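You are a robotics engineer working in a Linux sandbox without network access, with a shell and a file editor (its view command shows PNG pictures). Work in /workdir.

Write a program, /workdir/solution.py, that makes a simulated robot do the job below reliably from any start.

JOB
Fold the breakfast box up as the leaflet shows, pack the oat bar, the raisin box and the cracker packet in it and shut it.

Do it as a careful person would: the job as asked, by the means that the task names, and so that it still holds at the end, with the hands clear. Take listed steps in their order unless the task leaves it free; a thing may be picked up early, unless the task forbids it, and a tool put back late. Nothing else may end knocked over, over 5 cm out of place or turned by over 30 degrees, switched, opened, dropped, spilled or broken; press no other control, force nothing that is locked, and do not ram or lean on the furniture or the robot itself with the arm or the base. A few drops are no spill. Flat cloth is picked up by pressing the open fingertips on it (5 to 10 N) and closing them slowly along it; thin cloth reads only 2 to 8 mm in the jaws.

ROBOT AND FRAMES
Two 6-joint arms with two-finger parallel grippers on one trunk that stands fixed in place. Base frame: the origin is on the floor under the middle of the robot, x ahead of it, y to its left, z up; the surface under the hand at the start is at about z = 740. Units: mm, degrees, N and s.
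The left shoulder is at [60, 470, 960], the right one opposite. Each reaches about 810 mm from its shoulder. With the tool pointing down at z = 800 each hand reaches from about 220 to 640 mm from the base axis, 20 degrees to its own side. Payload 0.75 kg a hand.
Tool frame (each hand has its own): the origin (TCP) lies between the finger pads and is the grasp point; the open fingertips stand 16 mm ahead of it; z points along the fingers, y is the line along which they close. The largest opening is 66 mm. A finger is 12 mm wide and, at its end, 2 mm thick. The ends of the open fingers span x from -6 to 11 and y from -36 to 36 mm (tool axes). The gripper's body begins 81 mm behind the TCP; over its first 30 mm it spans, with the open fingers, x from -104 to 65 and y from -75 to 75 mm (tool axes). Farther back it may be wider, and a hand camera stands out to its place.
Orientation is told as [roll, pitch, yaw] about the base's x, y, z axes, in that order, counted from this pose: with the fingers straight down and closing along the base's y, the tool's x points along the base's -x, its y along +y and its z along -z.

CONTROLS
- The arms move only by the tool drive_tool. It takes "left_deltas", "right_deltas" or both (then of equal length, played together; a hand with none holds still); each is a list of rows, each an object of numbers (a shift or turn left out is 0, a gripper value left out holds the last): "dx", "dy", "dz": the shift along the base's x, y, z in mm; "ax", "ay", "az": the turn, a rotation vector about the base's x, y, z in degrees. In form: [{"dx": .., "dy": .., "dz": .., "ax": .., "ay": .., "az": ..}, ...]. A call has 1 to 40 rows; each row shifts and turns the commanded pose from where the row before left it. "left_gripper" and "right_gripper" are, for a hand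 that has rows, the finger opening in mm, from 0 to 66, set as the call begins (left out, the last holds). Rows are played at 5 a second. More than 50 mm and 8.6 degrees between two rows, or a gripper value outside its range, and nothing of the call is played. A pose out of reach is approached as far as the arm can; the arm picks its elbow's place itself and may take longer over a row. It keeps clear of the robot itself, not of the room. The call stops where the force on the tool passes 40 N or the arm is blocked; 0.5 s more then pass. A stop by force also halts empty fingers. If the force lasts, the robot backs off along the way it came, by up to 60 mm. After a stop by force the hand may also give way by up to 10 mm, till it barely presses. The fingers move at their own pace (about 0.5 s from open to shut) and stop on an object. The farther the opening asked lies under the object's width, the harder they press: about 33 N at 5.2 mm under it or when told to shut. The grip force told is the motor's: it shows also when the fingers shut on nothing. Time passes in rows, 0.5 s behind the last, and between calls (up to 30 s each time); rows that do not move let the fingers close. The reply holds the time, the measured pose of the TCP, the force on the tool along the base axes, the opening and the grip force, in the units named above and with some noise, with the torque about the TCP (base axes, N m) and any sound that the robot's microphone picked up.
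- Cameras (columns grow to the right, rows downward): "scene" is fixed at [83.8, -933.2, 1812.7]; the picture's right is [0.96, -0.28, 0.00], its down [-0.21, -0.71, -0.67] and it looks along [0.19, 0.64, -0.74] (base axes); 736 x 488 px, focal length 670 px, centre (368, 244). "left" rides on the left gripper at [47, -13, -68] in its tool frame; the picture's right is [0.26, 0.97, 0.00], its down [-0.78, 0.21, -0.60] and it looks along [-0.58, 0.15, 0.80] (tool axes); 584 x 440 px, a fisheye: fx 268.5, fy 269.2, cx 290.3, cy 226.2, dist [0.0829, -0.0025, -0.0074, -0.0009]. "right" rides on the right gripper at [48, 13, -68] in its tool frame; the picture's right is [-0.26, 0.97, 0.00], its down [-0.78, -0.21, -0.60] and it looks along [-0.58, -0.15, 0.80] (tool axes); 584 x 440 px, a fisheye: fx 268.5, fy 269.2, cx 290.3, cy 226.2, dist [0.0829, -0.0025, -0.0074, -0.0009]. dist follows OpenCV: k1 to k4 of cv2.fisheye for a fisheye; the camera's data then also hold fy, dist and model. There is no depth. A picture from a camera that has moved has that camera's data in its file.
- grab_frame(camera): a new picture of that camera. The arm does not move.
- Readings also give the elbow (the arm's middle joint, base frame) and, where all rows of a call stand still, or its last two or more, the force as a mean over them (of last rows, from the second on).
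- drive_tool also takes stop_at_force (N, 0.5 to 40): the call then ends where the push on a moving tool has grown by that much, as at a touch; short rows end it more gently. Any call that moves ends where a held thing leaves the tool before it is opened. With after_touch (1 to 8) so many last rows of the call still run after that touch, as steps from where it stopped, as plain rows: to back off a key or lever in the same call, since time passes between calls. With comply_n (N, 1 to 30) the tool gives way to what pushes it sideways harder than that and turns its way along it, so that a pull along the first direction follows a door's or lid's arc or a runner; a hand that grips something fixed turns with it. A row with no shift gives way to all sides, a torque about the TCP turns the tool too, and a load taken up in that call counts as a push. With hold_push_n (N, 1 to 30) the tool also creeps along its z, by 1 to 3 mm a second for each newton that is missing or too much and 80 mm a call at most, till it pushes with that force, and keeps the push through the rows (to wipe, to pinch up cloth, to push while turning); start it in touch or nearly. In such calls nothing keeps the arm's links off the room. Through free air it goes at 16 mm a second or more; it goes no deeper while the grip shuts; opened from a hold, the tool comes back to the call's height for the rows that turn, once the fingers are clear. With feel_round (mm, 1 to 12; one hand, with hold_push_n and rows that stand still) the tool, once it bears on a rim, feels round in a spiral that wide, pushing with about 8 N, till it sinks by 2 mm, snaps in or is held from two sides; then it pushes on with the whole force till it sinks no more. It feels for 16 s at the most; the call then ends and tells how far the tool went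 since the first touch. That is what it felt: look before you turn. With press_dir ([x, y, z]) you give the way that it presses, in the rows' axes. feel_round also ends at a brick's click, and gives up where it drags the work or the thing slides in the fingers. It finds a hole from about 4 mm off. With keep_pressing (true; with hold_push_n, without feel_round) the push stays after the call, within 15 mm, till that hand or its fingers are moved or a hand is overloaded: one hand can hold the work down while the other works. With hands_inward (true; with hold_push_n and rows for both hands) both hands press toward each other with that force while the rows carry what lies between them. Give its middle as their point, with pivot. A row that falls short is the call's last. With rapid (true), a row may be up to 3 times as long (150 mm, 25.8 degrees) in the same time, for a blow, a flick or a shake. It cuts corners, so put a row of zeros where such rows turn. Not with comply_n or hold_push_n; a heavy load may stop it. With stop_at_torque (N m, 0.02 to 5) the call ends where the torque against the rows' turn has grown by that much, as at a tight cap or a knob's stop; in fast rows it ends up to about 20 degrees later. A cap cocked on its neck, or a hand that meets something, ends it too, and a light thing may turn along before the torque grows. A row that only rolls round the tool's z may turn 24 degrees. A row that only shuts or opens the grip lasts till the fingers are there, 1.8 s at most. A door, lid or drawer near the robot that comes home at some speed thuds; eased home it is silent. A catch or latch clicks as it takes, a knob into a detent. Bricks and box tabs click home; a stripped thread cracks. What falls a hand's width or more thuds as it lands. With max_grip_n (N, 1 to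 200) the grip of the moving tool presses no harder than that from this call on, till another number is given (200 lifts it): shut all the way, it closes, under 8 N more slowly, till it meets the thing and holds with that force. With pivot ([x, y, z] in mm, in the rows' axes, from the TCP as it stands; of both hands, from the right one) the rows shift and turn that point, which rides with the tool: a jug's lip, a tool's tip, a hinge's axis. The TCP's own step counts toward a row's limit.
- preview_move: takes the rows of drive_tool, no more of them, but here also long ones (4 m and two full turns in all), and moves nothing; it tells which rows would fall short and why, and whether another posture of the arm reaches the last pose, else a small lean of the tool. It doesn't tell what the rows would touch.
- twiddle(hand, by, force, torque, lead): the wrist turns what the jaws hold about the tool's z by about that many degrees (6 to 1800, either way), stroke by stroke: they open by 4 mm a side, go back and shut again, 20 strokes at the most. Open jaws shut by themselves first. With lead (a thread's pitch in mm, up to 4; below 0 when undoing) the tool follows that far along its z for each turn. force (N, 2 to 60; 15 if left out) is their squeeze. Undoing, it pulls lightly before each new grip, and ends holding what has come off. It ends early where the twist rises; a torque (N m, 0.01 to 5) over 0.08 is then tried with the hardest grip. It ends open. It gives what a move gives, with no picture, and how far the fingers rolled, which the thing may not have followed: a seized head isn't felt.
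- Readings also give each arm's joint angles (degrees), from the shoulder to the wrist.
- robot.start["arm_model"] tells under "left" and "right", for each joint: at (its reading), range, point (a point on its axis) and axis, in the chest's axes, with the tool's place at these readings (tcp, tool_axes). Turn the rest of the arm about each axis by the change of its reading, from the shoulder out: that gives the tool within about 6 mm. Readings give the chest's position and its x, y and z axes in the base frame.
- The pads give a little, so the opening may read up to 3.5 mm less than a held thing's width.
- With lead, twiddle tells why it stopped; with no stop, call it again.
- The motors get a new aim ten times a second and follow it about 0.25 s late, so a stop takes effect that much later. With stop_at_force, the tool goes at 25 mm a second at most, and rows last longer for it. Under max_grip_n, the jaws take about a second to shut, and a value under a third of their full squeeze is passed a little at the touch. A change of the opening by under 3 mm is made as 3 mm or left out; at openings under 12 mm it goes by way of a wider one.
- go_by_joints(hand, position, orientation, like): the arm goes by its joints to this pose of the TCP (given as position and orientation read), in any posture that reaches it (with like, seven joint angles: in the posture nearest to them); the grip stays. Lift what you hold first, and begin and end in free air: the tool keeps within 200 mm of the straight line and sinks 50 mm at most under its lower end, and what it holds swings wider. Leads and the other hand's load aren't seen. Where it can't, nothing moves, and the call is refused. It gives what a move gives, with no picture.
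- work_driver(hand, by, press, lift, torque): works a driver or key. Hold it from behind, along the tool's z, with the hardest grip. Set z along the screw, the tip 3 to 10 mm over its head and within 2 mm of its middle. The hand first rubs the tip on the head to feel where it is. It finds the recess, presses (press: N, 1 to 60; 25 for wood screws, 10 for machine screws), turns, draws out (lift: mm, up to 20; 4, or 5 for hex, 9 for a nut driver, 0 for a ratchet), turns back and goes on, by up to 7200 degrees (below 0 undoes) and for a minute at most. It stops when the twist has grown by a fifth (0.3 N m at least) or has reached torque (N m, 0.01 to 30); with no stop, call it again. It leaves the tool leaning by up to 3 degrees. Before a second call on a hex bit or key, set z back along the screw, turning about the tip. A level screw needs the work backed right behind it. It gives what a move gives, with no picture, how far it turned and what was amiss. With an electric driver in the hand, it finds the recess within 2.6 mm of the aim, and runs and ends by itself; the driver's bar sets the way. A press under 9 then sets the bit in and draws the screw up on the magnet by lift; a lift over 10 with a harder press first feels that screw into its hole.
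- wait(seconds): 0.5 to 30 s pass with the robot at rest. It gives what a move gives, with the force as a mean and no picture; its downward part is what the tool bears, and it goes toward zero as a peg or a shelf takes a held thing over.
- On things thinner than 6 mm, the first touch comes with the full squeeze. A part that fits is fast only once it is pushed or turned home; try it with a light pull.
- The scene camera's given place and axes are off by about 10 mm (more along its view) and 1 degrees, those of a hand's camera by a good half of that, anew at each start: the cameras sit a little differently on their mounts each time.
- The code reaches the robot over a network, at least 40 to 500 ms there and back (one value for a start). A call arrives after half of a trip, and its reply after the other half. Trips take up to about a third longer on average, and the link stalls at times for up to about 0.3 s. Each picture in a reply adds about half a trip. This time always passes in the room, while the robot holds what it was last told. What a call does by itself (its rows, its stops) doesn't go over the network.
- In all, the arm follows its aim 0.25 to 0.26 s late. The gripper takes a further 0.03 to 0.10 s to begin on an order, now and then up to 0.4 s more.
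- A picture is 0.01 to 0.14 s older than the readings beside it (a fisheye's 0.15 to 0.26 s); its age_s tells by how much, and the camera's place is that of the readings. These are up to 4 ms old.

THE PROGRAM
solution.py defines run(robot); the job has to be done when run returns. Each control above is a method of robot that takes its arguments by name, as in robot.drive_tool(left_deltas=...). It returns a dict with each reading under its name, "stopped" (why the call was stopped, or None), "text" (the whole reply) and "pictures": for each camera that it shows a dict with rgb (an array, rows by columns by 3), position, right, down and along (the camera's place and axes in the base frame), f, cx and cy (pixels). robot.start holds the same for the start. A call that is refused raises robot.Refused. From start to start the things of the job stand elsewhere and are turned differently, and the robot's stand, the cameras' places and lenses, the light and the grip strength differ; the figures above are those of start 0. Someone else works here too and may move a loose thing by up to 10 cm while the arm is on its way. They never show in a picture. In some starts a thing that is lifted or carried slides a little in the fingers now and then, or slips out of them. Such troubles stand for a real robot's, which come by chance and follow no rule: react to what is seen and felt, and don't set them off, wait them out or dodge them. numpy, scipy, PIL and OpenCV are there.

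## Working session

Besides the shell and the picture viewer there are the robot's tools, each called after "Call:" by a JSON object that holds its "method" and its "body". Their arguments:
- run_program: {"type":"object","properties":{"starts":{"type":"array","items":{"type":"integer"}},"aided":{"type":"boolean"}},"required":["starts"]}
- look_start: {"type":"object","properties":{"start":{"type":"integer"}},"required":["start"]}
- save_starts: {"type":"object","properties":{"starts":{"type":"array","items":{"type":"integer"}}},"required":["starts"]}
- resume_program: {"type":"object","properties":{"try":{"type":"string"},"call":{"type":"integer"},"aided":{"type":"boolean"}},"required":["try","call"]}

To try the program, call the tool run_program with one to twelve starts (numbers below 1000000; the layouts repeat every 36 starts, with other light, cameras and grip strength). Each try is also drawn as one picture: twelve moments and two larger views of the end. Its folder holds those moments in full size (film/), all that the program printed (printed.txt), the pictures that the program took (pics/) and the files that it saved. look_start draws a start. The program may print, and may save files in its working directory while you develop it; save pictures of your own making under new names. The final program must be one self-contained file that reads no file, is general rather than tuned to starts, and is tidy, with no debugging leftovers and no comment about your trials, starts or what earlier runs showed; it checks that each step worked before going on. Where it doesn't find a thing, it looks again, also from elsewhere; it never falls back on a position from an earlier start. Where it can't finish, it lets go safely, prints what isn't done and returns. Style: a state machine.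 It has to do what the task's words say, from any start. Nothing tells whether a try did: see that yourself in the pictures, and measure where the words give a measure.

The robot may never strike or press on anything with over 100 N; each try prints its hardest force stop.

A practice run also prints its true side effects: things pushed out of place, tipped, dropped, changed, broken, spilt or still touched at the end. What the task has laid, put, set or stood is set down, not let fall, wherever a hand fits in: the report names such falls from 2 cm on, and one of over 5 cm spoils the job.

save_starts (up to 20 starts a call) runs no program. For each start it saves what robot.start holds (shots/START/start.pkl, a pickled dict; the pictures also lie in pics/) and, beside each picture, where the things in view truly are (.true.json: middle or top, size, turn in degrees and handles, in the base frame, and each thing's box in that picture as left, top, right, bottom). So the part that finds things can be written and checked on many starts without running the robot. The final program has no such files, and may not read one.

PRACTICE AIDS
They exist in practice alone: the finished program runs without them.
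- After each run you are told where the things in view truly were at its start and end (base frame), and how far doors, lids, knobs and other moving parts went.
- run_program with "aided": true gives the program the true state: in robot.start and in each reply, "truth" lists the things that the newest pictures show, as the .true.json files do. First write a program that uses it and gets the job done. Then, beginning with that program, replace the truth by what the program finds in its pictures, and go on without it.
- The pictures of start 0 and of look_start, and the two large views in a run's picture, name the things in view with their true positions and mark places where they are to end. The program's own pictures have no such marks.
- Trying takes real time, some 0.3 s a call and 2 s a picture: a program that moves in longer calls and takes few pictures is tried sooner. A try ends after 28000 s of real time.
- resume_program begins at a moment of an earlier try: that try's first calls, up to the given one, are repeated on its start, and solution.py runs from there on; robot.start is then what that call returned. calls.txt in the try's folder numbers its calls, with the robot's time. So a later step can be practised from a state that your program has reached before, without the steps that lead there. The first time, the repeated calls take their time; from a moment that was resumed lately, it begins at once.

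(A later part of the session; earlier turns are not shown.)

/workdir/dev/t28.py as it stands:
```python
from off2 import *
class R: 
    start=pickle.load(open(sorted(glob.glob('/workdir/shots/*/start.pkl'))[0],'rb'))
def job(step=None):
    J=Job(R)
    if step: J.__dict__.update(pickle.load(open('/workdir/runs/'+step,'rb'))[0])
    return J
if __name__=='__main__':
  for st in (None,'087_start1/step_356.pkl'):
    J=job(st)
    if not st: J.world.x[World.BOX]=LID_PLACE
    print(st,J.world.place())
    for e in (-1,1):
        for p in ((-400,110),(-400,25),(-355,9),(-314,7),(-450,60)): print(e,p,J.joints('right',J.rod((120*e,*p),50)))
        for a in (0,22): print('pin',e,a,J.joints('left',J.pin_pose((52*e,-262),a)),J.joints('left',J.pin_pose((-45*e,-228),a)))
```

```bash
cd /workdir/dev; cat parts/5_rig.py; cat t40.py
```

```text
# ---------------------------------------------------------------- moving the arms

ROW_KEYS = ("dx", "dy", "dz", "ax", "ay", "az")
NO_PUSH = np.zeros(3)
FULL_GRIP = 200


def told_pose(reply, hand):
    rotation = Rotation.from_euler("xyz", reply[hand + "_orientation"], degrees=True).as_matrix()
    return pose(rotation @ TOOL_DOWN, reply[hand + "_position"])


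def row(step):
    return dict(zip(ROW_KEYS, map(float, step)))


class Arm:
    """Keeps one arm's command, and learns how far sag and friction leave the arm behind it."""

    def __init__(self, hand, reply):
        self.hand = hand
        self.read(reply)
        self.command, self.aim = told_pose(reply, hand), self.q
        self.slip, self.push = np.zeros(6), NO_PUSH
        # The lag has a fixed part, the sag of shoulder and elbow, and the friction of each joint.
        self.lag = np.r_[np.zeros(6), -0.8, -0.5, 0.08, 0.8, 0.55, 0.2, 0.25, 0.2]
        self.cov = np.diag(np.square([3, 3, 4, 0.7, 0.7, 0.7, 0.4, 0.4, 0.05, 0.25, 0.2, 0.08, 0.08, 0.08]))
        terms = self.terms(self.q)
        self.lag[:6] = -np.linalg.solve(terms[:, :6], terms @ self.lag)

    def read(self, reply):
        told = np.delete(reply[self.hand + "_joint angles"], 2)
        q = joints_for(self.hand, told_pose(reply, self.hand), told)
        self.q = q if q is not None and abs(q - told).max() < 0.6 else told
        self.width = reply[self.hand + "_width"]
        self.force = np.array(reply[self.hand + "_wrist_force"])

    def jacobian(self, q):
        points, axes, tool = arm_frames(self.hand, q)
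        return np.hstack([np.radians(np.cross(axes, tool[:3, 3] - points)), axes]).T, tool

    def terms(self, q):
        jacobian, tool = self.jacobian(q)
        fixed = np.eye(6)
        fixed[3:, 3:] = tool[:3, :3]
        return np.hstack([fixed, (jacobian * weight_torques(self.hand, q))[:, 1:3], jacobian * self.slip])

    def command_for(self, q, push):
        """The command under which the arm comes to these joint readings and pushes with this force."""
        self.slip, self.aim = np.clip(self.slip + (q - self.aim) / 0.2, -1, 1), q
        jacobian, tool = self.jacobian(q)
        lead = self.terms(q) @ self.lag + jacobian @ (jacobian[:3].T @ push / STIFFNESS)
        return pose(expm(lead[3:]) @ tool[:3, :3], tool[:3, 3] + lead[:3])

    def learn(self):
        """Correct the lag by where the arm has come to rest in free air."""
        terms, (jacobian, tool) = self.terms(self.q), self.jacobian(self.q)
        miss = gap(tool, self.command) - terms @ self.lag
        if np.linalg.norm(miss[:3]) > 7:
            self.cov[:6, :6] += np.diag(miss ** 2)
        play = np.diag(np.square(0.06 + 0.35 * self.lag[8:] * (2 - abs(self.slip))))
        noise = jacobian @ play @ jacobian.T + np.diag([0.3] * 3 + [0.01] * 3)
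        gain = self.cov @ terms.T @ np.linalg.inv(terms @ self.cov @ terms.T + noise)
        self.lag = self.lag + gain @ miss
        self.cov = self.cov - gain @ terms @ self.cov + np.diag([0.05] * 3 + [0.002] * 3 + [0] * 8)

    def restart(self):
        """Take up the command anew, after the robot has set it to where the arm is."""
        self.aim, self.slip = self.q, np.zeros(6)
        self.command = self.command_for(self.q, -self.force)
        self.cov[:6, :6] += np.diag([9] * 3 + [0.3] * 3)


class Rig:
    """Moves the hands to true poses; most arguments are dicts by hand."""

    def __init__(self, robot):
        self.robot, self.reply, self.world = robot, robot.start, World()
        self.arms = {hand: Arm(hand, robot.start) for hand in HANDS}
        self.goal = {hand: self.at(hand) for hand in HANDS}
        self.clicks = 0

    def at(self, hand):
        return self.world.tool(hand, self.arms[hand].q)

    def picture(self, hand):
        arm = self.arms[hand]
        return Picture(self.robot.grab_frame(camera=hand)["pictures"][hand], hand, arm.q, arm.width)

    def joints(self, hand, tool):
        """Joint readings for a pose, in the usual posture; None out of reach."""
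        q = self.world.readings_for(hand, tool, USUAL_JOINTS)
        if q is not None and q[4] < 0:
            q = q * (1, 1, 1, 1, -1, 1) + (0, 0, 0, 180, 0, 180)
        return None if q is None else np.r_[q[:3], wrap(q[3:])]

    def margin(self, hand, tools):
        """How far these poses keep the joints from their ends, and the wrist from being straight."""
        postures = [self.joints(hand, tool) for tool in tools]
        return min(-99.0 if q is None else min(joint_margin(q), q[4]) for q in postures)

    def can_reach(self, hand, tool, height):
        """Whether the robot itself finds the hand's way to this pose, and a little beyond it, in reach."""
        beyond = pose(position=(-10, 0, -6)) @ tool
        if self.margin(hand, [beyond, raised(tool, height)]) < 0:
            return False
        way = self.route(hand, raised(tool, 50), height)[::4] + [beyond]
        poses = [told_pose(self.reply, hand)] + [forward(hand, self.joints(hand, step)) for step in way]
        rows = [row(gap(a, b)) for a, b in zip(poses, poses[1:])]
        return "fall short" not in self.robot.preview_move(**{hand + "_deltas": rows})["text"]

    def drive(self, rows, **options):
        """One call of the robot; returns why it ended early, if it did."""
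        self.reply = self.robot.drive_tool(**{hand + "_deltas": rows[hand] for hand in rows}, **options)
        self.clicks += self.reply["text"].count("click")
        stopped, short = self.reply["stopped"], re.search(r"out of reach.*?: row (\d+)", self.reply["text"])
        cut_off = short and int(short[1]) < max(map(len, rows.values())) - 1
        for hand, arm in self.arms.items():
            arm.read(self.reply)
            if stopped or cut_off and hand in rows:
                arm.restart()
        return stopped or ("a pose is out of reach" if cut_off else None)

    def rows_for(self, paths, rest, push):
        """Rows that lead the hands along their paths together, while their pushes change to the given ones."""
        count, joints = max(map(len, paths.values())), {}
        for hand, path in paths.items():
            joints[hand] = [self.arms[hand].aim]
            for tool in path + path[-1:] * (count + rest - len(path)):
                joints[hand].append(self.world.readings_for(hand, tool, joints[hand][-1]))
                if joint_margin(joints[hand][-1]) < 0:
                    raise Setback(f"the {hand} hand cannot reach its goal")
        rows = {hand: [] for hand in paths}
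        for k in range(1, count + rest + 1):
            steps = {}
            for hand in paths:
                arm = self.arms[hand]
                force = arm.push + (push.get(hand, arm.push) - arm.push) * min(1, k / count)
                command = arm.command_for(joints[hand][k], force)
                steps[hand], arm.command = gap(arm.command, command), command
            parts = 1 + int(max(max(np.linalg.norm(step[:3]) / 49.5, np.linalg.norm(step[3:]) / 8.5)
                                for step in steps.values()))
            for hand in paths:
                rows[hand] += [row(steps[hand] / parts)] * parts
        for hand in paths:
            self.arms[hand].push = push.get(hand, self.arms[hand].push)
        return rows

    def play(self, paths, grip, rest, push):
        rows = self.rows_for(paths, rest, push)
        openings = {hand + "_gripper": float(np.clip(width, 0, OPEN)) for hand, width in grip.items()}
        if grip:
            openings["max_grip_n"] = FULL_GRIP
        for first in range(0, max(map(len, rows.values())), 40):
            stopped = self.drive({hand: rows[hand][first:first + 40] for hand in rows}, **openings)
            if stopped:
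                return stopped
        return None

    def go(self, goals, grip=None, push=None, rest=0, step=40.0, turn=7.0):
        """Move straight through a pose or a list of poses. Card that slips from the jaws does not end the move."""
        paths = {}
        for hand, tools in goals.items():
            tools = [self.goal[hand]] + (tools if isinstance(tools, list) else [tools])
            paths[hand] = [tool for a, b in zip(tools, tools[1:]) for tool in between(a, b, step, turn)]
        for _ in range(3):
            stopped = self.play(paths, grip or {}, rest, push or {})
            if not stopped:
                self.goal.update({hand: path[-1] for hand, path in paths.items()})
                return
            if "left the tool" not in stopped:
                break
            for hand in HANDS:
                path = paths.get(hand, [self.goal[hand]])
                paths[hand] = path[np.argmin([np.linalg.norm(gap(self.at(hand), tool)) for tool in path]):]
        raise Setback(stopped)

    def glide(self, goals, **options):
        """Move through free air, and see to it that the hands arrive."""
        self.go(goals, rest=1, **options)
        for allowed in (40, 25, 16):
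            misses = {hand: np.linalg.norm(gap(self.at(hand), self.goal[hand])[:3]) for hand in goals}
            for hand, miss in misses.items():
                if miss > allowed:
                    self.arms[hand].restart()
                    raise Setback(f"the {hand} hand fell short")
                self.arms[hand].learn()
            if max(misses.values()) < 6:
                return
            self.go({hand: self.goal[hand] for hand in goals}, rest=1)

    def route(self, hand, tool, height):
        """Poses that lead up to a height, across by way of the joints, and down to the goal."""
        up, over = (raised(end, max(0, TABLE + height - apply(end, TIP)[2])) for end in (self.goal[hand], tool))
        first, last = self.joints(hand, up), self.joints(hand, over)
        if first is None or last is None:
            raise Setback(f"the {hand} hand cannot reach its goal")
        count = int(max(abs(last - first).max() / 6, np.linalg.norm(gap(up, over)[:3]) / 40)) + 1
        across = []
        for share in np.arange(1, count) / count:
            tool_here = self.world.tool(hand, first + (last - first) * share)
            level = (1 - share) * apply(up, TIP)[2] + share * apply(over, TIP)[2]
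            across.append(raised(tool_here, level - apply(tool_here, TIP)[2]))
        return [up] + across + [over, tool]

    def travel(self, goals, height, **options):
        self.glide({hand: self.route(hand, tool, height) for hand, tool in goals.items()},
                   push=dict.fromkeys(goals, NO_PUSH), step=45, turn=8, **options)

    def jaws(self, hand, width, force=FULL_GRIP):
        """Set the opening, and wait till the fingers are there or press with the force."""
        stopped = self.drive({hand: [{"dx": 0.0}]}, max_grip_n=force, **{hand + "_gripper": float(width)})
        if stopped and "left the tool" not in stopped:
            raise Setback(stopped)

    def press(self, hand, force):
        """Trim the downward push till the hand feels this force."""
        arm = self.arms[hand]
        for _ in range(2):
            if abs(force - arm.force[2]) > 3.5:
                self.go({hand: self.goal[hand]}, push={hand: arm.push - Z * np.clip(force - arm.force[2], -8, 12)})

    def insist(self, hand, most=22):
        """Raise the push till the hand is at its goal."""
        arm = self.arms[hand]
        for _ in range(2):
            miss = gap(self.at(hand), self.goal[hand])[:3]
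            if np.linalg.norm(miss) > 3:
                jacobian = arm.jacobian(arm.q)[0][:3]
                force = arm.push + 0.8 * np.linalg.solve((jacobian / STIFFNESS) @ jacobian.T + 0.25 * np.eye(3), miss)
                self.go({hand: self.goal[hand]}, push={hand: force * min(1, most / np.linalg.norm(force))})

    def drag(self, tool_at, start, end, force):
        """Press on something flat and take it along; tool_at(place, height) gives the hands' poses."""
        first, last = tool_at(start, 0), tool_at(end, 0)
        way = np.subtract(end, start)
        self.glide(tool_at(start, 8), step=10)
        self.go(first, push=dict.fromkeys(first, -force * Z), step=4, rest=1)
        levels = {hand: gap(first[hand], self.at(hand))[2] for hand in first}
        count = int(max(np.linalg.norm(way[:2]) / 8, abs(way[2]) / 1.5)) + 3
        stages = [tool_at(start + way * share, 0) for share in np.arange(1, count + 1) / count]
        push = {hand: force * (0.6 * unit(gap(first[hand], last[hand])[:3] + 1e-6) - Z) for hand in first}
        for part in (stages[:2], stages[2:]):
            self.go({hand: [raised(stage[hand], levels[hand]) for stage in part] for hand in first}, push=push)
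        self.go(tool_at(end, 45), push=dict.fromkeys(first, NO_PUSH))


from t28 import *
J=job()
class Stop(Exception): pass
def trial(place,angles,f,*a):
    J.world.x[World.BOX]=place
    for k in CREASES: J.world.set_crease(k,angles.get(k,0),1)
    worst={}
    def go(goals,*a,**k):
        for h,t in goals.items():
            t=t if isinstance(t,list) else [t]; worst[h]=min(worst.get(h,99),J.margin(h,t)); J.goal[h]=t[-1]
    J.go=J.glide=go; J.travel=lambda g,h,**k: go({x:[raised(t,max(0,TABLE+h-apply(t,TIP)[2])),t] for x,t in g.items()})
    J.jaws=J.glance=J.press=J.insist=lambda *a,**k:None; J.picture=lambda h:None; J.world.observe=lambda *a,**k:True; J.attempts.clear()
    f(*a); return ' '.join('%s%.0f'%(h[0],v) for h,v in sorted(worst.items()))
tray={'near side':90,'far side':90,**LOCKED_FRONT,'back':20}
for x in (386,406,426,446,456):
    print(x,'nip',trial((x,-69,0),{},J.fold_side,'near'),'| sweep',trial((x,-69,0),{'near side':12},J.fold_side,'near'),'| bear',trial((x,-59,0),{'near side':90},J.fold_ear,'right','near','near back ear'),'| fear',trial((x,-59,0),{'near side':90},J.fold_ear,'left','near','near front ear'),
      '| top',trial((x,-59,0),{},J.break_wall_top),'| lock',trial((x,-59,0),{},J.lock_front),'| sw',trial((x,135,0),tray,J.start_wing,'near'),'| fw',trial((x,135,0),{**tray,'near wing':16},J.fold_wing,'near'))
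for x in (366,376,390):
    print(x,'nip',trial((x,-66,0),{},J.fold_side,'far'),'| sweep',trial((x,-66,0),{'far side':12},J.fold_side,'far'),'| bear',trial((x,-36,0),{'far side':90},J.fold_ear,'right','far','far back ear'),'| fear',trial((x,-62,0),{'far side':90},J.fold_ear,'left','far','far front ear'))
for x in (374,398):
  for y in (133,167): print(x,y,'| sw',trial((x,y,0),tray,J.start_wing,'far'),'| fw',trial((x,y,0),{**tray,'far wing':16},J.fold_wing,'far'),'| bb',trial((x,y,0),{**tray,'back':0},J.break_back_wall),'| rb',trial((x,y,0),tray,J.raise_back_wall),'| tuck',trial((x,y,0),tray,J.fold_tuck),'| shut',trial((x,y,0),tray,J.shut_lid))
```

```bash
cd /workdir/dev; cat parts/1_geo.py parts/2_box.py; python3 t40.py
```

```text
"""Folds the breakfast box as its leaflet shows, packs the three packets and shuts the lid.

The hand cameras fit a model of the box to their pictures. One estimate holds the box's place, its
crease angles and the errors of both arms. The job is a state machine: each state looks at the
estimate, acts if its step is not yet done, and has the result measured before it hands on.
Units are mm, degrees and N.
"""
import re
from collections import Counter, namedtuple

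import cv2
import numpy as np
from scipy.spatial.transform import Rotation

TABLE = 740.0
CARD = 3.0
X, Y, Z = np.eye(3)
HANDS = ("left", "right")
OTHER = {"left": "right", "right": "left"}


class Setback(Exception):
    """A move did not go as planned: the hands withdraw and the state begins again."""


class GiveUp(Exception):
    """A step has failed too often."""


# ---------------------------------------------------------------- geometry

def sin(degrees):
    return np.sin(np.radians(degrees))


def cos(degrees):
    return np.cos(np.radians(degrees))


def bearing(vector):
    return np.degrees(np.arctan2(vector[1], vector[0]))


def wrap(degrees, period=360.0):
    return (degrees + period / 2) % period - period / 2


def unit(vector):
    return np.asarray(vector, float) / np.linalg.norm(vector)


def expm(vector):
    """Rotation matrix of a rotation vector."""
    return cv2.Rodrigues(np.radians(np.asarray(vector, float)))[0]


def logm(matrix):
    """Rotation vector of a rotation matrix."""
    return Rotation.from_matrix(matrix).as_rotvec(degrees=True)


def rot(axis, degrees):
    return expm(np.asarray(axis, float) * degrees)


def pose(rotation=np.eye(3), position=(0, 0, 0)):
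    matrix = np.eye(4)
    matrix[:3, :3] = rotation
    matrix[:3, 3] = position
    return matrix


def inverse(matrix):
    return pose(matrix[:3, :3].T, -matrix[:3, :3].T @ matrix[:3, 3])


def apply(matrix, points):
    return np.asarray(points, float) @ matrix[:3, :3].T + matrix[:3, 3]


def twist(six):
    """Pose of a shift and a rotation vector."""
    return pose(expm(six[3:]), six[:3])


def turn_about(point, axis, degrees):
    rotation = rot(axis, degrees)
    return pose(rotation, np.asarray(point, float) - rotation @ point)


def raised(matrix, height):
    return pose(position=height * Z) @ matrix


def on_table(x, y, yaw):
    return pose(rot(Z, yaw), (x, y, TABLE))


def gap(a, b):
    """Shift and rotation vector that lead from one pose to another."""
    return np.r_[b[:3, 3] - a[:3, 3], logm(b[:3, :3] @ a[:3, :3].T)]


def between(a, b, step, turn):
    """Poses on the straight way from a to b, without a."""
    way = gap(a, b)
    count = max(1, int(np.ceil(max(np.linalg.norm(way[:3]) / step, np.linalg.norm(way[3:]) / turn))))
    return [pose(expm(way[3:] * share) @ a[:3, :3], a[:3, 3] + way[:3] * share)
            for share in np.arange(1, count + 1) / count]


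def rectangle(place, length, width):
    corners = [(x * length / 2, y * width / 2, 0) for x, y in ((-1, -1), (1, -1), (1, 1), (-1, 1))]
    return apply(on_table(*place), corners)[:, :2]


def hull(points):
    return cv2.convexHull(np.asarray(points, np.float32))[:, 0]


def overlap(a, b):
    """Whether the convex hulls of two sets of flat points meet."""
    return cv2.intersectConvexConvex(hull(a), hull(b))[0] > 1.0


def climb(score, start, steps, halvings):
    """Pattern search for the highest score; returns the place and its score."""
    best, steps = np.array(start, float), np.array(steps, float)
    highest = score(best)
    for _ in range(halvings + 1):
        for _ in range(25):
            before = highest
            for move in np.vstack([np.diag(steps), -np.diag(steps)]):
                value = score(best + move)
                if value > highest:
                    best, highest = best + move, value
            if highest == before:
                break
        steps /= 2
    return best, highest


# ---------------------------------------------------------------- the arms

UPPER_ARM = np.array([60.0, 0.0, 300.0])
FOREARM = 300.0
WRIST_TO_TOOL = 199.8
SIDE = {"left": -1.0, "right": 1.0}
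JOINT_RANGE = np.array([[-175, 175], [-104, 70], [2, 178], [-175, 175], [-105, 126], [-175, 175]], float)
USUAL_JOINTS = np.array([45.0, 30.0, 85.0, 0.0, 60.0, 0.0])
STIFFNESS = np.array([200, 290, 230, 60, 100, 60]) * 1000 * np.radians(1) ** 2
TOOL_DOWN = np.diag([-1.0, 1.0, -1.0])
TIP = np.array([3.3, 0.0, 16.8])
OPEN = 66.0


def shoulder(hand):
    return np.array([60.0, -470.0 * SIDE[hand], 960.0])


def arm_frames(hand, q):
    """Points and axes of the six joints, and the tool's pose."""
    s = SIDE[hand]
    r0 = rot(Z, s * q[0])
    r1 = r0 @ rot(Y, q[1])
    elbow = shoulder(hand) + r1 @ UPPER_ARM
    r2 = r1 @ rot(Y, q[2])
    wrist = elbow + r2[:, 2] * FOREARM
    r3 = r2 @ rot(Z, s * q[3])
    r4 = r3 @ rot(Y, q[4])
    r5 = r4 @ rot(Z, s * q[5])
    points = np.array([shoulder(hand), shoulder(hand), elbow, wrist, wrist, wrist])
    axes = np.array([s * Z, r0[:, 1], r1[:, 1], s * r2[:, 2], r3[:, 1], s * r4[:, 2]])
    return points, axes, pose(r5, wrist + r5[:, 2] * WRIST_TO_TOOL)


def forward(hand, q):
    return arm_frames(hand, q)[2]


def joints_for(hand, tool, near):
    """Joint angles, nearest to the given ones, for a tool pose; None out of reach."""
    s = SIDE[hand]
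    wrist = tool[:3, 3] - WRIST_TO_TOOL * tool[:3, 2] - shoulder(hand)
    out, upper = np.hypot(wrist[0], wrist[1]), np.linalg.norm(UPPER_ARM)
    span = np.hypot(out, wrist[2])
    if span > upper + FOREARM - 0.5:
        return None
    bend = np.degrees(np.arccos((span ** 2 - upper ** 2 - FOREARM ** 2) / (2 * upper * FOREARM)))
    lift = np.degrees(np.arccos((span ** 2 + upper ** 2 - FOREARM ** 2) / (2 * upper * span)))
    offset = bearing(UPPER_ARM[::-2])
    q0, q1, q2 = bearing(wrist), bearing((wrist[2], out)) - lift - offset, bend + offset
    rest = (rot(Z, q0) @ rot(Y, q1 + q2)).T @ tool[:3, :3]
    q3, q4, q5 = bearing(rest[:, 2]), np.degrees(np.arccos(np.clip(rest[2, 2], -1, 1))), bearing(rest[2] * (-1, 1, 0))
    options = [np.array([s * q0, q1, q2, s * q3, q4, s * q5]),
               np.array([s * q0, q1, q2, s * q3 + 180, -q4, s * q5 + 180])]
    for q in options:
        q[3:] = near[3:] + wrap(q[3:] - near[3:])
    return min(options, key=lambda q: np.abs(q - near).sum())


def joint_margin(q):
    return -99.0 if q is None else float(min((q - JOINT_RANGE[:, 0]).min(), (JOINT_RANGE[:, 1] - q).min()))


def weight_torques(hand, q):
    """Rough torques of gravity at shoulder and elbow, about 1 in a usual posture."""
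    points, axes, tool = arm_frames(hand, q)
    masses = ((points[1] + points[2]) / 2, (points[2] + points[3]) / 2, points[3] + 90 * tool[:3, 2])
    levers = [sum(axes[j] @ np.cross(m - points[j], -Z) for m in masses[j - 1:]) for j in (1, 2)]
    return np.array([0, levers[0] / 900, levers[1] / 400, 0, 0, 0])


def frame(point, ahead, closing, finger=0.0):
    """Tool pose that points ahead and closes near the given line, its tip (at tool y = finger) on the point."""
    z = unit(ahead)
    y = unit(np.asarray(closing, float) - np.dot(closing, z) * z)
    rotation = np.column_stack([np.cross(y, z), y, z])
    return pose(rotation, np.asarray(point, float) - rotation @ (TIP + finger * Y))


def slanted(point, lean, closing, finger=0.0):
    """Tool pose whose fingers point down and, by the lean, toward +y."""
    return frame(point, (0, sin(lean), -cos(lean)), closing, finger)


def facing(x, y, height, heading, lean, aside=0.0):
    """Tool pose over the table whose camera looks toward the heading."""
    return on_table(x, y, heading) @ frame(height * Z, (sin(lean), sin(aside), -cos(lean)), Y)


def seated(tool, width, height):
    """The pose moved up or down till the lowest corner of the fingertips is at this height."""
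    corners = [(x, y, TIP[2]) for x in (-2, 8.5) for y in (-width / 2 - 2, width / 2 + 2)]
    return raised(tool, TABLE + height - apply(tool, corners)[:, 2].min())


# ---------------------------------------------------------------- the box
# Box frame: the origin lies under the middle of the floor, y points to the front wall, z up.
# "Near" parts lie at -x, toward the robot.

Panel = namedtuple("Panel", "parent point axis outline")


def box_panels():
    """Each panel with a point and the axis of its crease, and its outline in the flat blank."""
    def mirrored(half):
        return half + [(-x, y) for x, y in reversed(half)]

    panels = {
        "floor": Panel(None, (0, 0), X, mirrored([(96.5, -101.6), (96.5, 101.6)])),
        "front": Panel("floor", (0, 101.6), X, mirrored([(96.5, 101.6), (96.5, 149.7)])),
        "top": Panel("front", (0, 149.7), X, mirrored([(93.5, 149.7), (93.5, 156.2)])),
        "inner": Panel("top", (0, 156.2), X, mirrored([(93, 156.2), (91.5, 201.5), (70, 201.5), (69, 203.8),
                                                       (37, 203.8), (36, 201.5)])),
        "back": Panel("floor", (0, -101.6), -X, mirrored([(95, -149.7), (95, -101.6)])),
        "lid": Panel("back", (0, -149.7), -X, mirrored([(91.7, -343.2), (91.7, -149.7)])),
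        "tuck": Panel("lid", (0, -343.2), -X, mirrored([(74.5, -383), (86, -343.2)])),
    }
    side = [(96.5, -98.2), (144.8, -98.2), (144.8, 98.2), (96.5, 98.2)]
    front_ear = [(99, 98.2), (143.3, 98.2), (143.3, 136), (133, 156.4), (99, 156.4)]
    back_ear = [(99, -155.5), (133, -155.5), (143.3, -133), (143.3, -98.2), (99, -98.2)]
    wing = [(91.7, -337), (131.3, -322.5), (131.3, -201), (120, -180), (106, -163.5), (91.7, -157.5)]
    for end, s in ENDS.items():
        for name, parent, point, axis, outline in (("side", "floor", (s * 96.5, 0), -s * Y, side),
                                                   ("front ear", end + " side", (0, 98.2), X, front_ear),
                                                   ("back ear", end + " side", (0, -98.2), -X, back_ear),
                                                   ("wing", "lid", (s * 91.7, 0), -s * Y, wing)):
            panels[f"{end} {name}"] = Panel(parent, point, axis, [(s * x, y) for x, y in outline][::s])
    return panels


def half_planes(outline):
    corners = hull(outline).astype(float)
    along = np.roll(corners, -1, 0) - corners
    normals = np.stack([along[:, 1], -along[:, 0]], 1) / np.linalg.norm(along, axis=1)[:, None]
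    return np.column_stack([normals, (normals * corners).sum(1)])


def sides_of(name):
    corners = np.array(PANELS[name].outline, float)
    return zip(corners, np.roll(corners, -1, 0))


def outline_points(spacing=25.0):
    """Each panel's outline as a chain of points: their panel's index and their place in the blank."""
    rows = np.array([(index, *point, CARD / 2) for index, name in enumerate(NAMES) for a, b in sides_of(name)
                     for point in np.linspace(a, b, int(np.linalg.norm(b - a) / spacing) + 1, endpoint=False)])
    return rows[:, 0].astype(int), rows[:, 1:]


def rim_points(spacing=7.0):
    """Points along the panels' edges: their panel's index, their place in the blank and the outward direction."""
    rows = []
    for index, name in enumerate(NAMES):
        for a, b in sides_of(name):
            length = np.linalg.norm(b - a)
            along, count = (b - a) / length, int((length - 3) / spacing + 0.5)
            for k in range(count):
                rows.append([index, *(a + along * (1.5 + (length - 3) * (k + 0.5) / count)), 0, along[1], -along[0], 0])
    rows = np.array(rows)
    return rows[:, 0].astype(int), rows[:, 1:4], rows[:, 4:]


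ENDS = {"near": -1, "far": 1}
PANELS = box_panels()
NAMES = list(PANELS)
CREASES = NAMES[1:]
BORDERS = [half_planes(panel.outline) for panel in PANELS.values()]
OUTLINE_PANEL, OUTLINE_POINT = outline_points()
OUTLINE_STARTS = np.flatnonzero(np.diff(OUTLINE_PANEL)) + 1
RIM_PANEL, RIM_POINT, RIM_OUT = rim_points()


def panel_poses(angles):
    """Pose of each panel, from the flat blank to the box frame, in the order of NAMES."""
    poses = [np.eye(4)]
    for name in CREASES:
        panel = PANELS[name]
        fold = turn_about(np.r_[panel.point, CARD / 2], panel.axis, angles.get(name, 0.0))
        poses.append(poses[NAMES.index(panel.parent)] @ fold)
    return np.array(poses)


def carry(poses, points):
    return np.einsum("nij,nj->ni", poses[:, :3, :3], points) + poses[:, :3, 3]


def box_outline(angles):
    return carry(panel_poses(angles)[OUTLINE_PANEL], OUTLINE_POINT)


def crease_frame(name, station):
    """Frame on a crease of the flat blank: x toward the flap's free edge, z up."""
    panel = PANELS[name]
    out = np.cross(Z, panel.axis)
    return pose(np.column_stack([out, np.cross(Z, out), Z]), np.r_[panel.point, 0] + station * abs(panel.axis))


def first_hit(poses, eye, targets):
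    """Where rays from the eye first meet card, as a share of the way to their targets."""
    share = np.full(len(targets), np.inf)
    for panel, border in zip(poses, BORDERS):
        start, ends = apply(inverse(panel), eye), apply(inverse(panel), targets)
        for face in (0.0, CARD):
            rise = ends[:, 2] - start[2]
            s = (face - start[2]) / np.where(abs(rise) < 1e-9, 1e-9, rise)
            flat = start[:2] + s[:, None] * (ends[:, :2] - start[:2])
            hit = (s > 0) & (s < share) & (flat @ border[:, :2].T < border[:, 2]).all(1)
            share[hit] = s[hit]
    return share


386 nip r23 | sweep l7 r22 | bear l21 r17 | fear l22 r23 | top l8 r33 | lock l7 r32 | sw l26 r36 | fw l2 r19
406 nip r21 | sweep l2 r24 | bear l23 r19 | fear l24 r24 | top l4 r31 | lock l2 r31 | sw l22 r38 | fw l-99 r21
426 nip r18 | sweep l-99 r25 | bear l25 r21 | fear l25 r26 | top l-1 r29 | lock l-99 r29 | sw l18 r38 | fw l-99 r23
446 nip r15 | sweep l-99 r27 | bear l26 r24 | fear l26 r27 | top l-99 r27 | lock l-99 r27 | sw l13 r37 | fw l-99 r25
456 nip r14 | sweep l-99 r28 | bear l25 r25 | fear l25 r28 | top l-99 r25 | lock l-99 r26 | sw l10 r36 | fw l-99 r26
366 nip r17 | sweep l14 r20 | bear l16 r25 | fear l14 r26
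376 nip r15 | sweep l13 r19 | bear l15 r23 | fear l12 r24
390 nip r12 | sweep l12 r16 | bear l12 r21 | fear l9 r22
374 133 | sw l21 r19 | fw l17 r20 | bb l19 r25 | rb l31 r33 | tuck l14 r25 | shut l37 r20
374 167 | sw l18 r16 | fw l22 r16 | bb l20 r21 | rb l30 r35 | tuck l19 r27 | shut l38 r14
398 133 | sw l25 r15 | fw l14 r16 | bb l21 r22 | rb l33 r36 | tuck l11 r30 | shut l40 r17
398 167 | sw l23 r12 | fw l20 r12 | bb l22 r19 | rb l32 r35 | tuck l17 r32 | shut l40 r11
```

```bash
cd /workdir/dev; cat parts/3_vis.py parts/4_est.py; cat S.sh C.sh ed.py
```

```text
# ---------------------------------------------------------------- pictures

MOUNT = {hand: pose(Rotation.from_matrix([[-0.257 * s, -0.776, -0.577],
                                          [0.966, -0.206 * s, -0.153 * s],
                                          [0.0, -0.597, 0.802]]).as_matrix(), (47.3, 11.8 * s, -68.3))
         for hand, s in SIDE.items()}
# The table's near edge may lie anywhere in this range of x.
NEAR_STRIP = np.arange(240, 321, 5)


class Picture:
    """A hand camera's picture, with its lens, its colours and the arm's joint readings."""

    def __init__(self, data, hand, joints, opening):
        self.hand, self.joints = hand, joints
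        self.focal = np.array([data["f"], data.get("fy", data["f"])], float)
        self.centre = np.array([data["cx"], data["cy"]], float)
        self.dist = data["dist"]
        smooth = cv2.GaussianBlur(np.asarray(data["rgb"], np.float32), (0, 0), 0.8)
        self.size = np.array(smooth.shape[1::-1])
        self.light = smooth.mean(2)
        bright = np.percentile(self.light, 90)
        self.dark = 0.27 * bright
        red, yellow = np.moveaxis(np.log((smooth[..., :2] + 4) / (smooth[..., 1:] + 4)), 2, 0)
        self.gripper, self.off_table = self.masks(opening)
        table = (self.light > 2 * self.dark) & (abs(red) < 0.4) & (yellow > -0.25) & ~self.gripper
        table &= red + yellow < np.percentile((red + yellow)[table], 4) + 0.2
        self.red, self.yellow = red - np.median(red[table]), yellow - np.median(yellow[table])
        tint = self.red + self.yellow
        self.brown = tint - 0.26 * np.maximum(0, np.log(bright / (self.light + 4)))
        coloured = np.any([packet.colour(self.red, self.yellow) > 2 for packet in PACKETS.values()], 0)
        self.hidden = (self.light < self.dark) & (tint < 0.55) | (self.light < 9) | self.gripper
        self.hidden |= cv2.dilate(coloured.astype(np.uint8), np.ones((5, 5))) > 0
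        shade = np.log(self.light + 6)
        # The room's floor has nearly the card's colour, but it is paler.
        pale = shade - np.median(shade[table]) - 1.5 * (tint - 0.5)
        self.card = self.card_seen(np.clip((-0.17 - pale) / 0.12, -0.3, 1))
        slope = np.hypot(cv2.Sobel(shade, -1, 1, 0), cv2.Sobel(shade, -1, 0, 1)) / 8
        near_hidden = cv2.dilate(self.hidden.astype(np.uint8), np.ones((5, 5))) > 0
        self.lines = cv2.GaussianBlur((np.minimum(slope / 0.08, 1) - 0.4) * ~near_hidden, (0, 0), 1.2)

    def card_seen(self, most_off_table):
        """Evidence of card, from -1 to 1, at half the picture's size."""
        card = np.clip((self.brown - 0.23) / 0.12, -1, np.where(self.off_table, most_off_table, 1)) * ~self.hidden
        return cv2.resize(card.astype(np.float32), None, fx=0.5, fy=0.5, interpolation=cv2.INTER_AREA)

    def masks(self, opening):
        """The pixels that show the glossy roots of the fingers, and those that may look past the table's near edge."""
        columns, rows = self.size
        rays = self.rays(np.mgrid[2:columns:4, 2:rows:4].T)

        def on_plane(camera, axis, level):
            ways = rays @ camera[:3, :3].T
            return camera[:3, 3] + ways * (level - camera[axis, 3]) / np.minimum(ways[..., [axis]], -1e-3)

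        seen = on_plane(MOUNT[self.hand], 0, TIP[0])
        gripper = (seen[..., 2] < 2) & (abs(seen[..., 1]) > opening / 2 - 6)
        off_table = on_plane(forward(self.hand, self.joints) @ MOUNT[self.hand], 2, TABLE)[..., 0] < NEAR_STRIP[-1]
        return [cv2.resize(mask.astype(np.uint8), (columns, rows), interpolation=cv2.INTER_NEAREST) > 0
                for mask in (gripper, off_table)]

    def bend(self, angle):
        k, square = self.dist, angle ** 2
        return 1 + square * (k[0] + square * (k[1] + square * (k[2] + square * k[3])))

    def project(self, points):
        """Pixels of points given in the camera's frame."""
        radius = np.hypot(points[..., 0], points[..., 1]) + 1e-9
        angle = np.minimum(np.arctan2(radius, points[..., 2]), 1.5)
        return points[..., :2] * (angle * self.bend(angle) / radius)[..., None] * self.focal + self.centre

    def rays(self, pixels):
        """Unit rays through pixels, in the camera's frame."""
        flat = (np.asarray(pixels, float) - self.centre) / self.focal
        angle = bent = np.linalg.norm(flat, axis=-1) + 1e-9
        for _ in range(8):
            angle = bent / self.bend(angle)
        return np.concatenate([flat * (np.sin(angle) / bent)[..., None], np.cos(angle)[..., None]], -1)


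def sample(image, pixels, outside=0.0):
    pixels = pixels.astype(np.float32)
    return cv2.remap(image.astype(np.float32), pixels[..., 0], pixels[..., 1], cv2.INTER_LINEAR,
                     borderMode=cv2.BORDER_CONSTANT, borderValue=outside)


def bare_table(picture, camera, box_poses):
    """For each x of the near strip, how many more points beside the box show the table's top than the floor."""
    grid = np.stack(np.broadcast_arrays(NEAR_STRIP[:, None], np.arange(-100, 360, 10), TABLE), -1)
    pixels = picture.project(apply(inverse(camera), grid))
    beside = np.isinf(first_hit(box_poses, camera[:3, 3], grid.reshape(-1, 3))).reshape(len(grid), -1)
    return (np.sign(0.2 - sample(picture.brown, pixels)) * beside * (sample(picture.hidden, pixels, 1.0) < 0.5)).sum(1)


def covered(evidence, outlines):
    """Sum of the evidence that lies under any of the outlines."""
    canvas = np.zeros(evidence.shape, np.uint8)
    for outline in outlines:
        cv2.fillPoly(canvas, [np.round(outline * 16).astype(np.int32)], 1, shift=4)
    return cv2.mean(evidence, canvas)[0] * cv2.countNonZero(canvas)


def card_covered(picture, points):
    """How well the box's outline, given in the camera's frame, covers the card in the picture."""
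    return covered(picture.card, np.split(picture.project(points) / 2 - 0.25, OUTLINE_STARTS))


def rim_shown(picture, camera, angles, name):
    """How well lines in the picture follow the raised edges of a panel, for a camera in the box frame."""
    poses, index = panel_poses(angles), NAMES.index(name)
    points = apply(poses[index], RIM_POINT[RIM_PANEL == index] + Z * CARD / 2)
    seen = (points[:, 2] > 15) & (first_hit(poses, camera[:3, 3], points) > 0.98)
    lines = sample(picture.lines, picture.project(apply(inverse(camera), points))[None])[0]
    # The rim of a panel that is seen edge-on cannot be told from its crease.
    face_on = abs(unit(points.mean(0) - camera[:3, 3]) @ poses[index][:3, 2])
    return float(np.minimum(lines, 2 * face_on) @ seen)


def silhouette(picture, camera, angles):
    """Rim points that a camera in the box frame sees against the table: panel, point, pixel, outward normal."""
    poses = panel_poses(angles)
    each, eye, to_camera = poses[RIM_PANEL], camera[:3, 3], inverse(camera)
    out, face = np.einsum("nij,nj->ni", each[:, :3, :3], RIM_OUT), each[:, :3, 2]
    to_eye = eye - carry(each, RIM_POINT + Z * CARD / 2)
    distance = np.linalg.norm(to_eye, axis=1)
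    upper = ((to_eye * face).sum(1) > 0) != ((to_eye * out).sum(1) > 0)
    points = RIM_POINT + np.outer(upper, Z * CARD)
    place = carry(each, points)
    pixels = picture.project(apply(to_camera, place))
    along = picture.project(apply(to_camera, place + np.cross(face, out))) - pixels
    normals = np.stack([along[:, 1], -along[:, 0]], 1) / (np.linalg.norm(along, axis=1)[:, None] + 1e-9)
    within = picture.project(apply(to_camera, carry(each, RIM_POINT - 3 * RIM_OUT + Z * CARD / 2)))
    normals *= np.sign(((pixels - within) * normals).sum(1))[:, None]
    keep = (pixels > 6).all(1) & (pixels < picture.size - 6).all(1) & (apply(to_camera, place)[:, 2] > 20)
    keep &= first_hit(poses, eye, place) > 1 - 4.0 / distance
    for offset in (5.0, 2.0):
        keep &= np.isinf(first_hit(poses, eye, eye + picture.rays(pixels + offset * normals) @ camera[:3, :3].T))
    return RIM_PANEL[keep], points[keep], pixels[keep], normals[keep]


def find_edges(picture, camera, angles, reach, panels):
    """Match the silhouette of these panels in the picture: panel, point, found pixel, normal."""
    seen = silhouette(picture, camera, angles)
    wanted = np.isin(seen[0], [NAMES.index(name) for name in panels])
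    panel, points, pixels, normals = (part[wanted] for part in seen)
    if not len(panel):
        return panel, points, pixels, normals
    steps = np.arange(-reach - 4, reach + 4.01, 0.5)
    line = pixels[:, None] + steps[None, :, None] * normals[:, None]
    clear = cv2.dilate(sample(picture.hidden, line, 1.0), np.ones((1, 17))) < 0.5
    kernel = np.array([[1, 1, 1, 1, 1, 0.5, 0, -0.5, -1, -1, -1, -1, -1]], np.float32) / 5.5
    fall = cv2.filter2D(sample(np.minimum(picture.brown, 0.7), line), -1, kernel)
    rise = -cv2.filter2D(np.log(sample(picture.light, line) + 4), -1, kernel)
    score = np.where(clear & (fall > 0.08), fall + 0.3 * np.clip(rise, -0.2, 0.8), 0)
    score[:, :8] = score[:, -8:] = 0
    best = np.argmax(score * (1 - 0.4 * (steps / (reach + 4)) ** 2), 1).clip(1, len(steps) - 2)
    before, peak, after = (score[np.arange(len(best)), best + k] for k in (-1, 0, 1))
    good = (peak > 0.15) & (before > 0) & (after > 0)
    shift = steps[best] + 0.5 * np.clip(0.5 * (before - after) / np.minimum(before - 2 * peak + after, -1e-4), -1, 1)
    return panel[good], points[good], (pixels + shift[:, None] * normals)[good], normals[good]


def edge_errors(picture, camera, angles, edges):
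    panel, points, pixels, normals = edges
    seen = picture.project(apply(inverse(camera), carry(panel_poses(angles)[panel], points)))
    return ((seen - pixels) * normals).sum(1)


# ---------------------------------------------------------------- the packets
# A packet's berth lies in the box frame. Along one long side its print has a plain band, white (1) or dark (-1).
# Its colour is told from log(red / green) and log(green / blue): 1 and more where a pixel has some of it.

Packet = namedtuple("Packet", "length width height berth band colour")
PACKETS = {
    "oat bar": Packet(105, 36, 20, (0, -52, 0), 1, lambda red, yellow: np.minimum(-red / 0.15, yellow / 0.06)),
    "cracker packet": Packet(85, 50, 20, (-31, 30, 90), -1, lambda red, yellow: np.minimum.reduce(
        [(yellow - 2.6 * red) / 0.25, yellow / 0.35, (red + 0.2) / 0.05])),
    "raisin box": Packet(62, 42, 19, (38, 25, 90), 1, lambda red, yellow: np.minimum(red / 0.05, -yellow / 0.17)),
}
PLAIN_BAND = 0.21


def coloured_faces(packet, eye):
    """Outlines of the packet's coloured faces that an eye in the packet's frame sees."""
    x, y, z = packet.length / 2, packet.width / 2, packet.height
    band, near_x, near_y = y - PLAIN_BAND * packet.width, np.copysign(x, eye[0]), np.copysign(y, eye[1])
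    faces = [[(-x, -y, z), (x, -y, z), (x, band, z), (-x, band, z)]]
    if abs(eye[0]) > x:
        faces.append([(near_x, -y, 0), (near_x, y, 0), (near_x, y, z), (near_x, -y, z)])
    if abs(eye[1]) > y:
        faces.append([(-x, near_y, 0), (x, near_y, 0), (x, near_y, z), (-x, near_y, z)])
    return np.linspace(faces, np.roll(faces, -1, 1), 3, endpoint=False, axis=2).reshape(len(faces), -1, 3)


def print_shown(picture, camera, packet, place):
    """How much the picture looks like the packet's plain band and its large lettering where those would lie."""
    points = [[(along * packet.length, across * packet.width, packet.height) for along in np.linspace(-0.3, 0.3, 40)]
              for across in (0.41, 0.12 * packet.band, 0.2 * packet.band)]
    shade = np.log(6 + sample(picture.light, picture.project(apply(inverse(camera) @ on_table(*place), points)), 100.0))
    return packet.band * np.median(shade[0]) + 3 * shade[1:].std(1).mean()


def find_packet(picture, camera, packet):
    """The packet's place on the table and how well it fits there (1 at best, 0 if it is not seen)."""
    colour = packet.colour(picture.red, picture.yellow) * (picture.light > 10) * ~picture.gripper
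    mask = cv2.morphologyEx((colour > 1).astype(np.uint8), cv2.MORPH_OPEN, np.ones((2, 2)))
    mask = cv2.morphologyEx(mask, cv2.MORPH_CLOSE, np.ones((3, 3)))
    unknown = picture.gripper | (picture.light < 0.5 * picture.dark)
    evidence = np.where(mask, 1, np.where(unknown, -0.2, -0.7)).astype(np.float32)
    joined, found = cv2.dilate(mask, np.ones((9, 9))), []
    for contour in cv2.findContours(joined, cv2.RETR_EXTERNAL, cv2.CHAIN_APPROX_SIMPLE)[0]:
        blob = cv2.drawContours(np.zeros_like(mask), [contour], 0, 1, -1) * mask > 0
        if (colour[blob] > 2).sum() < 60:
            continue
        rays = picture.rays(hull(np.argwhere(blob)[:, ::-1])) @ camera[:3, :3].T
        if rays[:, 2].max() > -0.3:
            continue
        flat = camera[:2, 3] + rays[:, :2] * ((TABLE + packet.height / 2 - camera[2, 3]) / rays[:, 2:])
        middle, sides, yaw = cv2.minAreaRect(flat.astype(np.float32))
        if not 0.4 < sides[0] * sides[1] / (packet.length * packet.width) < 3:
            continue

        def score(place):
            seen_from = inverse(on_table(*place)) @ camera
            faces = coloured_faces(packet, seen_from[:3, 3])
            return covered(evidence, picture.project(apply(inverse(seen_from), faces))) / blob.sum()

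        fits = [climb(score, (*middle, yaw + turn), (4, 4, 8), 3) for turn in (0, 90, 180, 270)]
        found.append(max(fits, key=lambda fit: fit[1] + 0.15 * print_shown(picture, camera, packet, fit[0])))
    return max(found, key=lambda entry: entry[1], default=(None, 0.0))


# ---------------------------------------------------------------- the estimate

SEEN_AGAINST_CARD = [name for name in CREASES if name.endswith((" ear", "tuck"))]


class World:
    """Gaussian estimate of the arms' errors, the box's place and its crease angles."""

    # For each arm: its base, its joints' zeros, their sag under gravity and its camera's mount.
    ARM_SPREAD = [4, 4, 4, 0.4, 0.4, 0.4] + [1.5, 1, 1, 4, 3, 3] + [0.4, 0.4] + [5, 5, 5, 0.7, 0.7, 0.7]
    PICTURE_SPREAD = [0.5, 0.5, 0.5, 0.12, 0.12, 0.12]
    ARM = {"left": slice(0, 20), "right": slice(20, 40)}
    BOX, ANGLES = slice(40, 43), slice(43, 43 + len(CREASES))

    def __init__(self):
        spread = self.ARM_SPREAD * 2 + [100, 100, 20] + [0.05] * len(CREASES)
        self.x = np.zeros(len(spread))
        self.cov = np.diag(np.square(spread, dtype=float))

    def place(self):
        return self.x[self.BOX].copy()

    def box(self, x=None):
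        return on_table(*(self.x if x is None else x)[self.BOX])

    def angles(self, x=None):
        return dict(zip(CREASES, (self.x if x is None else x)[self.ANGLES]))

    def index(self, crease):
        return self.ANGLES.start + CREASES.index(crease)

    def arm_error(self, hand, q, x):
        error = x[self.ARM[hand]]
        base = pose(position=shoulder(hand)) @ twist(error[:6]) @ pose(position=-shoulder(hand))
        return base, error[6:12] + np.r_[0, error[12:14], 0, 0, 0] * weight_torques(hand, q)

    def tool(self, hand, q, x=None):
        """True pose of the tool at these joint readings."""
        base, offsets = self.arm_error(hand, q, self.x if x is None else x)
        return base @ forward(hand, q + offsets)

    def readings_for(self, hand, tool, near):
        """Joint readings at which the tool truly has this pose; None out of reach."""
        base, offsets = self.arm_error(hand, near, self.x)
        q = joints_for(hand, inverse(base) @ tool, near + offsets)
        return None if q is None else q - self.arm_error(hand, q, self.x)[1]

    def camera(self, picture, x=None):
        x = self.x if x is None else x
        return self.tool(picture.hand, picture.joints, x) @ MOUNT[picture.hand] @ twist(x[self.ARM[picture.hand]][14:])

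    def loosen(self, shift, turn):
        self.cov[self.BOX, self.BOX] += np.diag(np.square([shift, shift, turn]))

    def loose_creases(self):
        return [name for name in CREASES if self.cov[self.index(name), self.index(name)] > 0.01]

    def set_crease(self, name, angle, spread):
        i = self.index(name)
        self.x[i] = angle
        self.cov[i, :] = self.cov[:, i] = 0
        self.cov[i, i] = spread ** 2

    def coverage(self, pictures):
        """A function that tells how well the box, at a place and with an outline, covers the card seen."""
        views = [(picture, inverse(self.camera(picture))) for picture in pictures]
        return lambda place, outline: sum(card_covered(picture, apply(to_camera @ on_table(*place), outline))
                                          for picture, to_camera in views)

    def search(self, pictures, middle, span):
        """The best place for the box within a span (x, y, yaw) round the middle."""
        coverage, outline = self.coverage(pictures), box_outline(self.angles())
        grid = middle + span * np.mgrid[-1:1:5j, -1:1:7j, -1:1:5j].reshape(3, -1).T
        starts = sorted(grid, key=lambda place: -coverage(place, outline))[:4]
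        fits = [climb(lambda place: coverage(place, outline), start, (24, 24, 6), 3) for start in starts]
        return max(fits, key=lambda fit: fit[1])[0]

    def sketch(self, pictures, doubts):
        """Rough place of the box; each crease in doubt (expected, least, most) is set to its best angle."""
        coverage, place, angles = self.coverage(pictures), self.place(), self.angles()
        angles.update({name: doubt[0] for name, doubt in doubts.items()})
        cameras = [self.camera(picture) for picture in pictures]

        def support(name, angle):
            tried, surprise = {**angles, name: angle}, abs(angle - doubts[name][0])
            value = coverage(place, box_outline(tried))
            if name not in SEEN_AGAINST_CARD:
                return value - 0.2 * surprise
            return value - surprise + 25 * sum(rim_shown(picture, inverse(on_table(*place)) @ camera, tried, name)
                                               for picture, camera in zip(pictures, cameras))

        for _ in range(2 if doubts else 1):
            outline = box_outline(angles)
            place = climb(lambda at: coverage(at, outline) - 0.1 * np.abs(at - self.place()) @ (4, 4, 12),
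                          place, (12, 12, 4), 3)[0]
            for name, (_, least, most) in doubts.items():
                angles[name] = max(np.arange(least, most + 1.0, 3.0), key=lambda angle: support(name, angle))
        for name in doubts:
            self.set_crease(name, angles[name], 1.0 if name in SEEN_AGAINST_CARD else 6.0)
        return place

    def edge_slopes(self, pictures, k, x, reach, panels):
        """Errors of the edges matched in picture k, and their slopes along the unknowns."""
        picture, own = pictures[k], slice(len(self.x) + 6 * k, len(self.x) + 6 * k + 6)

        def view(values):
            return inverse(self.box(values)) @ self.camera(picture, values) @ twist(values[own])

        camera, angles, small = view(x), self.angles(x), 0.01
        edges = find_edges(picture, camera, angles, reach, panels)
        errors = edge_errors(picture, camera, angles, edges)
        by_camera = np.column_stack([edge_errors(picture, camera @ twist(small * axis), angles, edges) - errors
                                     for axis in np.eye(6)]) / small
        slopes = np.zeros((len(errors), len(x)))
        for i in np.r_[self.ARM[picture.hand], self.BOX, own]:
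            change = inverse(camera) @ view(x + small * np.eye(len(x))[i])
            slopes[:, i] = by_camera @ np.r_[change[:3, 3], logm(change[:3, :3])] / small
        for name in self.loose_creases():
            turned = {**angles, name: angles[name] + small}
            slopes[:, self.index(name)] = (edge_errors(picture, camera, turned, edges) - errors) / small
        return errors, slopes

    def refine(self, pictures, place, panels=NAMES, reaches=(12, 8, 5, 3, 3)):
        """Fit the box's edges, beginning at a place. The fit is kept, and True returned, if enough edges agree."""
        count, wobble = len(self.x), np.tile(self.PICTURE_SPREAD, len(pictures))
        prior = np.diag(np.r_[np.zeros(count), wobble ** -2.0])
        prior[:count, :count] = np.linalg.inv(self.cov)
        mean = np.r_[self.x, 0 * wobble]
        x = mean.copy()
        x[self.BOX] = place
        for reach in reaches:
            errors, slopes = map(np.concatenate, zip(*[self.edge_slopes(pictures, k, x, reach, panels)
                                                       for k in range(len(pictures))]))
            step, scale = np.zeros(len(x)), reach / 4
            for _ in range(6):
                weight = 1 / (1 + ((errors + slopes @ step) / scale) ** 2) / max(scale, 1.2) ** 2
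                normal = slopes.T @ (slopes * weight[:, None]) + prior
                step = -np.linalg.solve(normal, slopes.T @ (weight * errors) + prior @ (x - mean))
            x = x + step
        agreeing = (np.abs(errors + slopes @ step) < 1.2).sum()
        self.fit = (agreeing, len(errors))
        if agreeing < max(20, 0.6 * len(errors)):
            return False
        self.x, self.cov = x[:count], np.linalg.inv(normal)[:count, :count]
        return True

    def observe(self, pictures, doubts=None, panels=NAMES):
        """Bring the estimate in line with new pictures; False if the box is not made out in them."""
        place = self.sketch(pictures, doubts or {})
        moved = np.abs(place - self.place()) / (1, 1, 0.25)
        if moved.max() > 12:
            self.loosen(moved.max(), moved.max() / 4)
        return self.refine(pictures, place, panels)


#!/bin/bash
# S.sh resume stop verbose tries
r=None; [ "$1" != - ] && r="'$(cd /workdir/runs; ls -d ${1%/*}* | head -1)/step_$(printf %03d ${1#*/}).pkl'"
cat > /workdir/solution.py <<F
import sys; sys.path.insert(0,'/workdir/dev')
from harness import *
def run(robot): dev_run(robot,resume=$r,stop='$2'.split(','),verbose='$3'.split(','),tries=${4:-99})
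F
bash /workdir/dev/build.sh; tail -1 /workdir/solution.py
#!/bin/bash
# condensed logs
n=${1:-$(ls /workdir/runs | tail -1 | cut -c1-3)}
python3 - /workdir/runs/${n}_* <<'P'
import sys,re
for d in sys.argv[1:]:
    print('==',d.split('/')[-1]); out=[]
    for l in open(d+'/log.txt'):
        l=re.sub(' +',' ',l.strip())
        if l.startswith('>'):
            w=l[2:].split(); out.append('\n'*0+w[0].replace('fold_','')+''.join(':'+x[0] for x in w[1:] if x not in('right','left')))
        elif l.startswith('survey') or l.startswith('blank'):
            m=re.search(r'^\w+ (\d+) .*err \[(.*?)\] *(tilt\d+)? *(\d+/\d+)(.*)',l)
            if not m: out.append('('+l[7:]+')'); continue
            e=[float(v) for v in m[2].split()]; s=[]
            if max(abs(e[0]),abs(e[1]))>3 or abs(e[2])>1.2: s.append('ERR[%s]'%m[2])
            if m[3]: s.append(m[3])
            for k,a,b in re.findall(r'(\w+) (-?\d+)/(-?[\d.]+)',m[5]):
                if abs(float(a)-float(b))>8: s.append('%s %s/%.0f'%(k,a,float(b)))
                elif k in('ns','fs','inner','nw','fw','tuck','front','lid') and not(k in('ns','fs') and float(b)>85 and 'ear' in ' '.join(out[-3:])): s.append('%s %.0f'%(k,float(b)))
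            out.append('(%s)'%' '.join([m[1]]+s))
        elif l.startswith('STOP'): out.append('STOP%s:%s'%(l.split()[1],'left tool' if 'left the tool' in l else re.sub(r'.*\((\w)\w+ hand\).*at (\d+) N.*',r'\1\2N',l)[:40]))
        elif l.startswith('PRINT'): 
            if 'stopped in' not in l: out.append('\n  !!'+l[6:90])
        elif l.startswith('TEXT'): out.append('"'+l[5:60]+'"')
        elif l.startswith('END') or l.startswith('Trace') or 'Error' in l or l.startswith('File'): out.append(l)
    print(' '.join(out))
P
class Ed:
    def __init__(s,n): s.p=__import__('glob').glob('/workdir/dev/parts/%d_*.py'%n)[0]; s.s=open(s.p).read()
    def rep(s,a,b,n=1):
        assert s.s.count(a)==n,(a,s.s.count(a)); s.s=s.s.replace(a,b); s.save()
    def span(s,a,b,new):
        assert s.s.count(a)==1,(a,s.s.count(a)); i=s.s.index(a); j=s.s.index(b,i+1); s.s=s.s[:i]+new+s.s[j:]; s.save()
    def save(s): open(s.p,'w').write(s.s)
```

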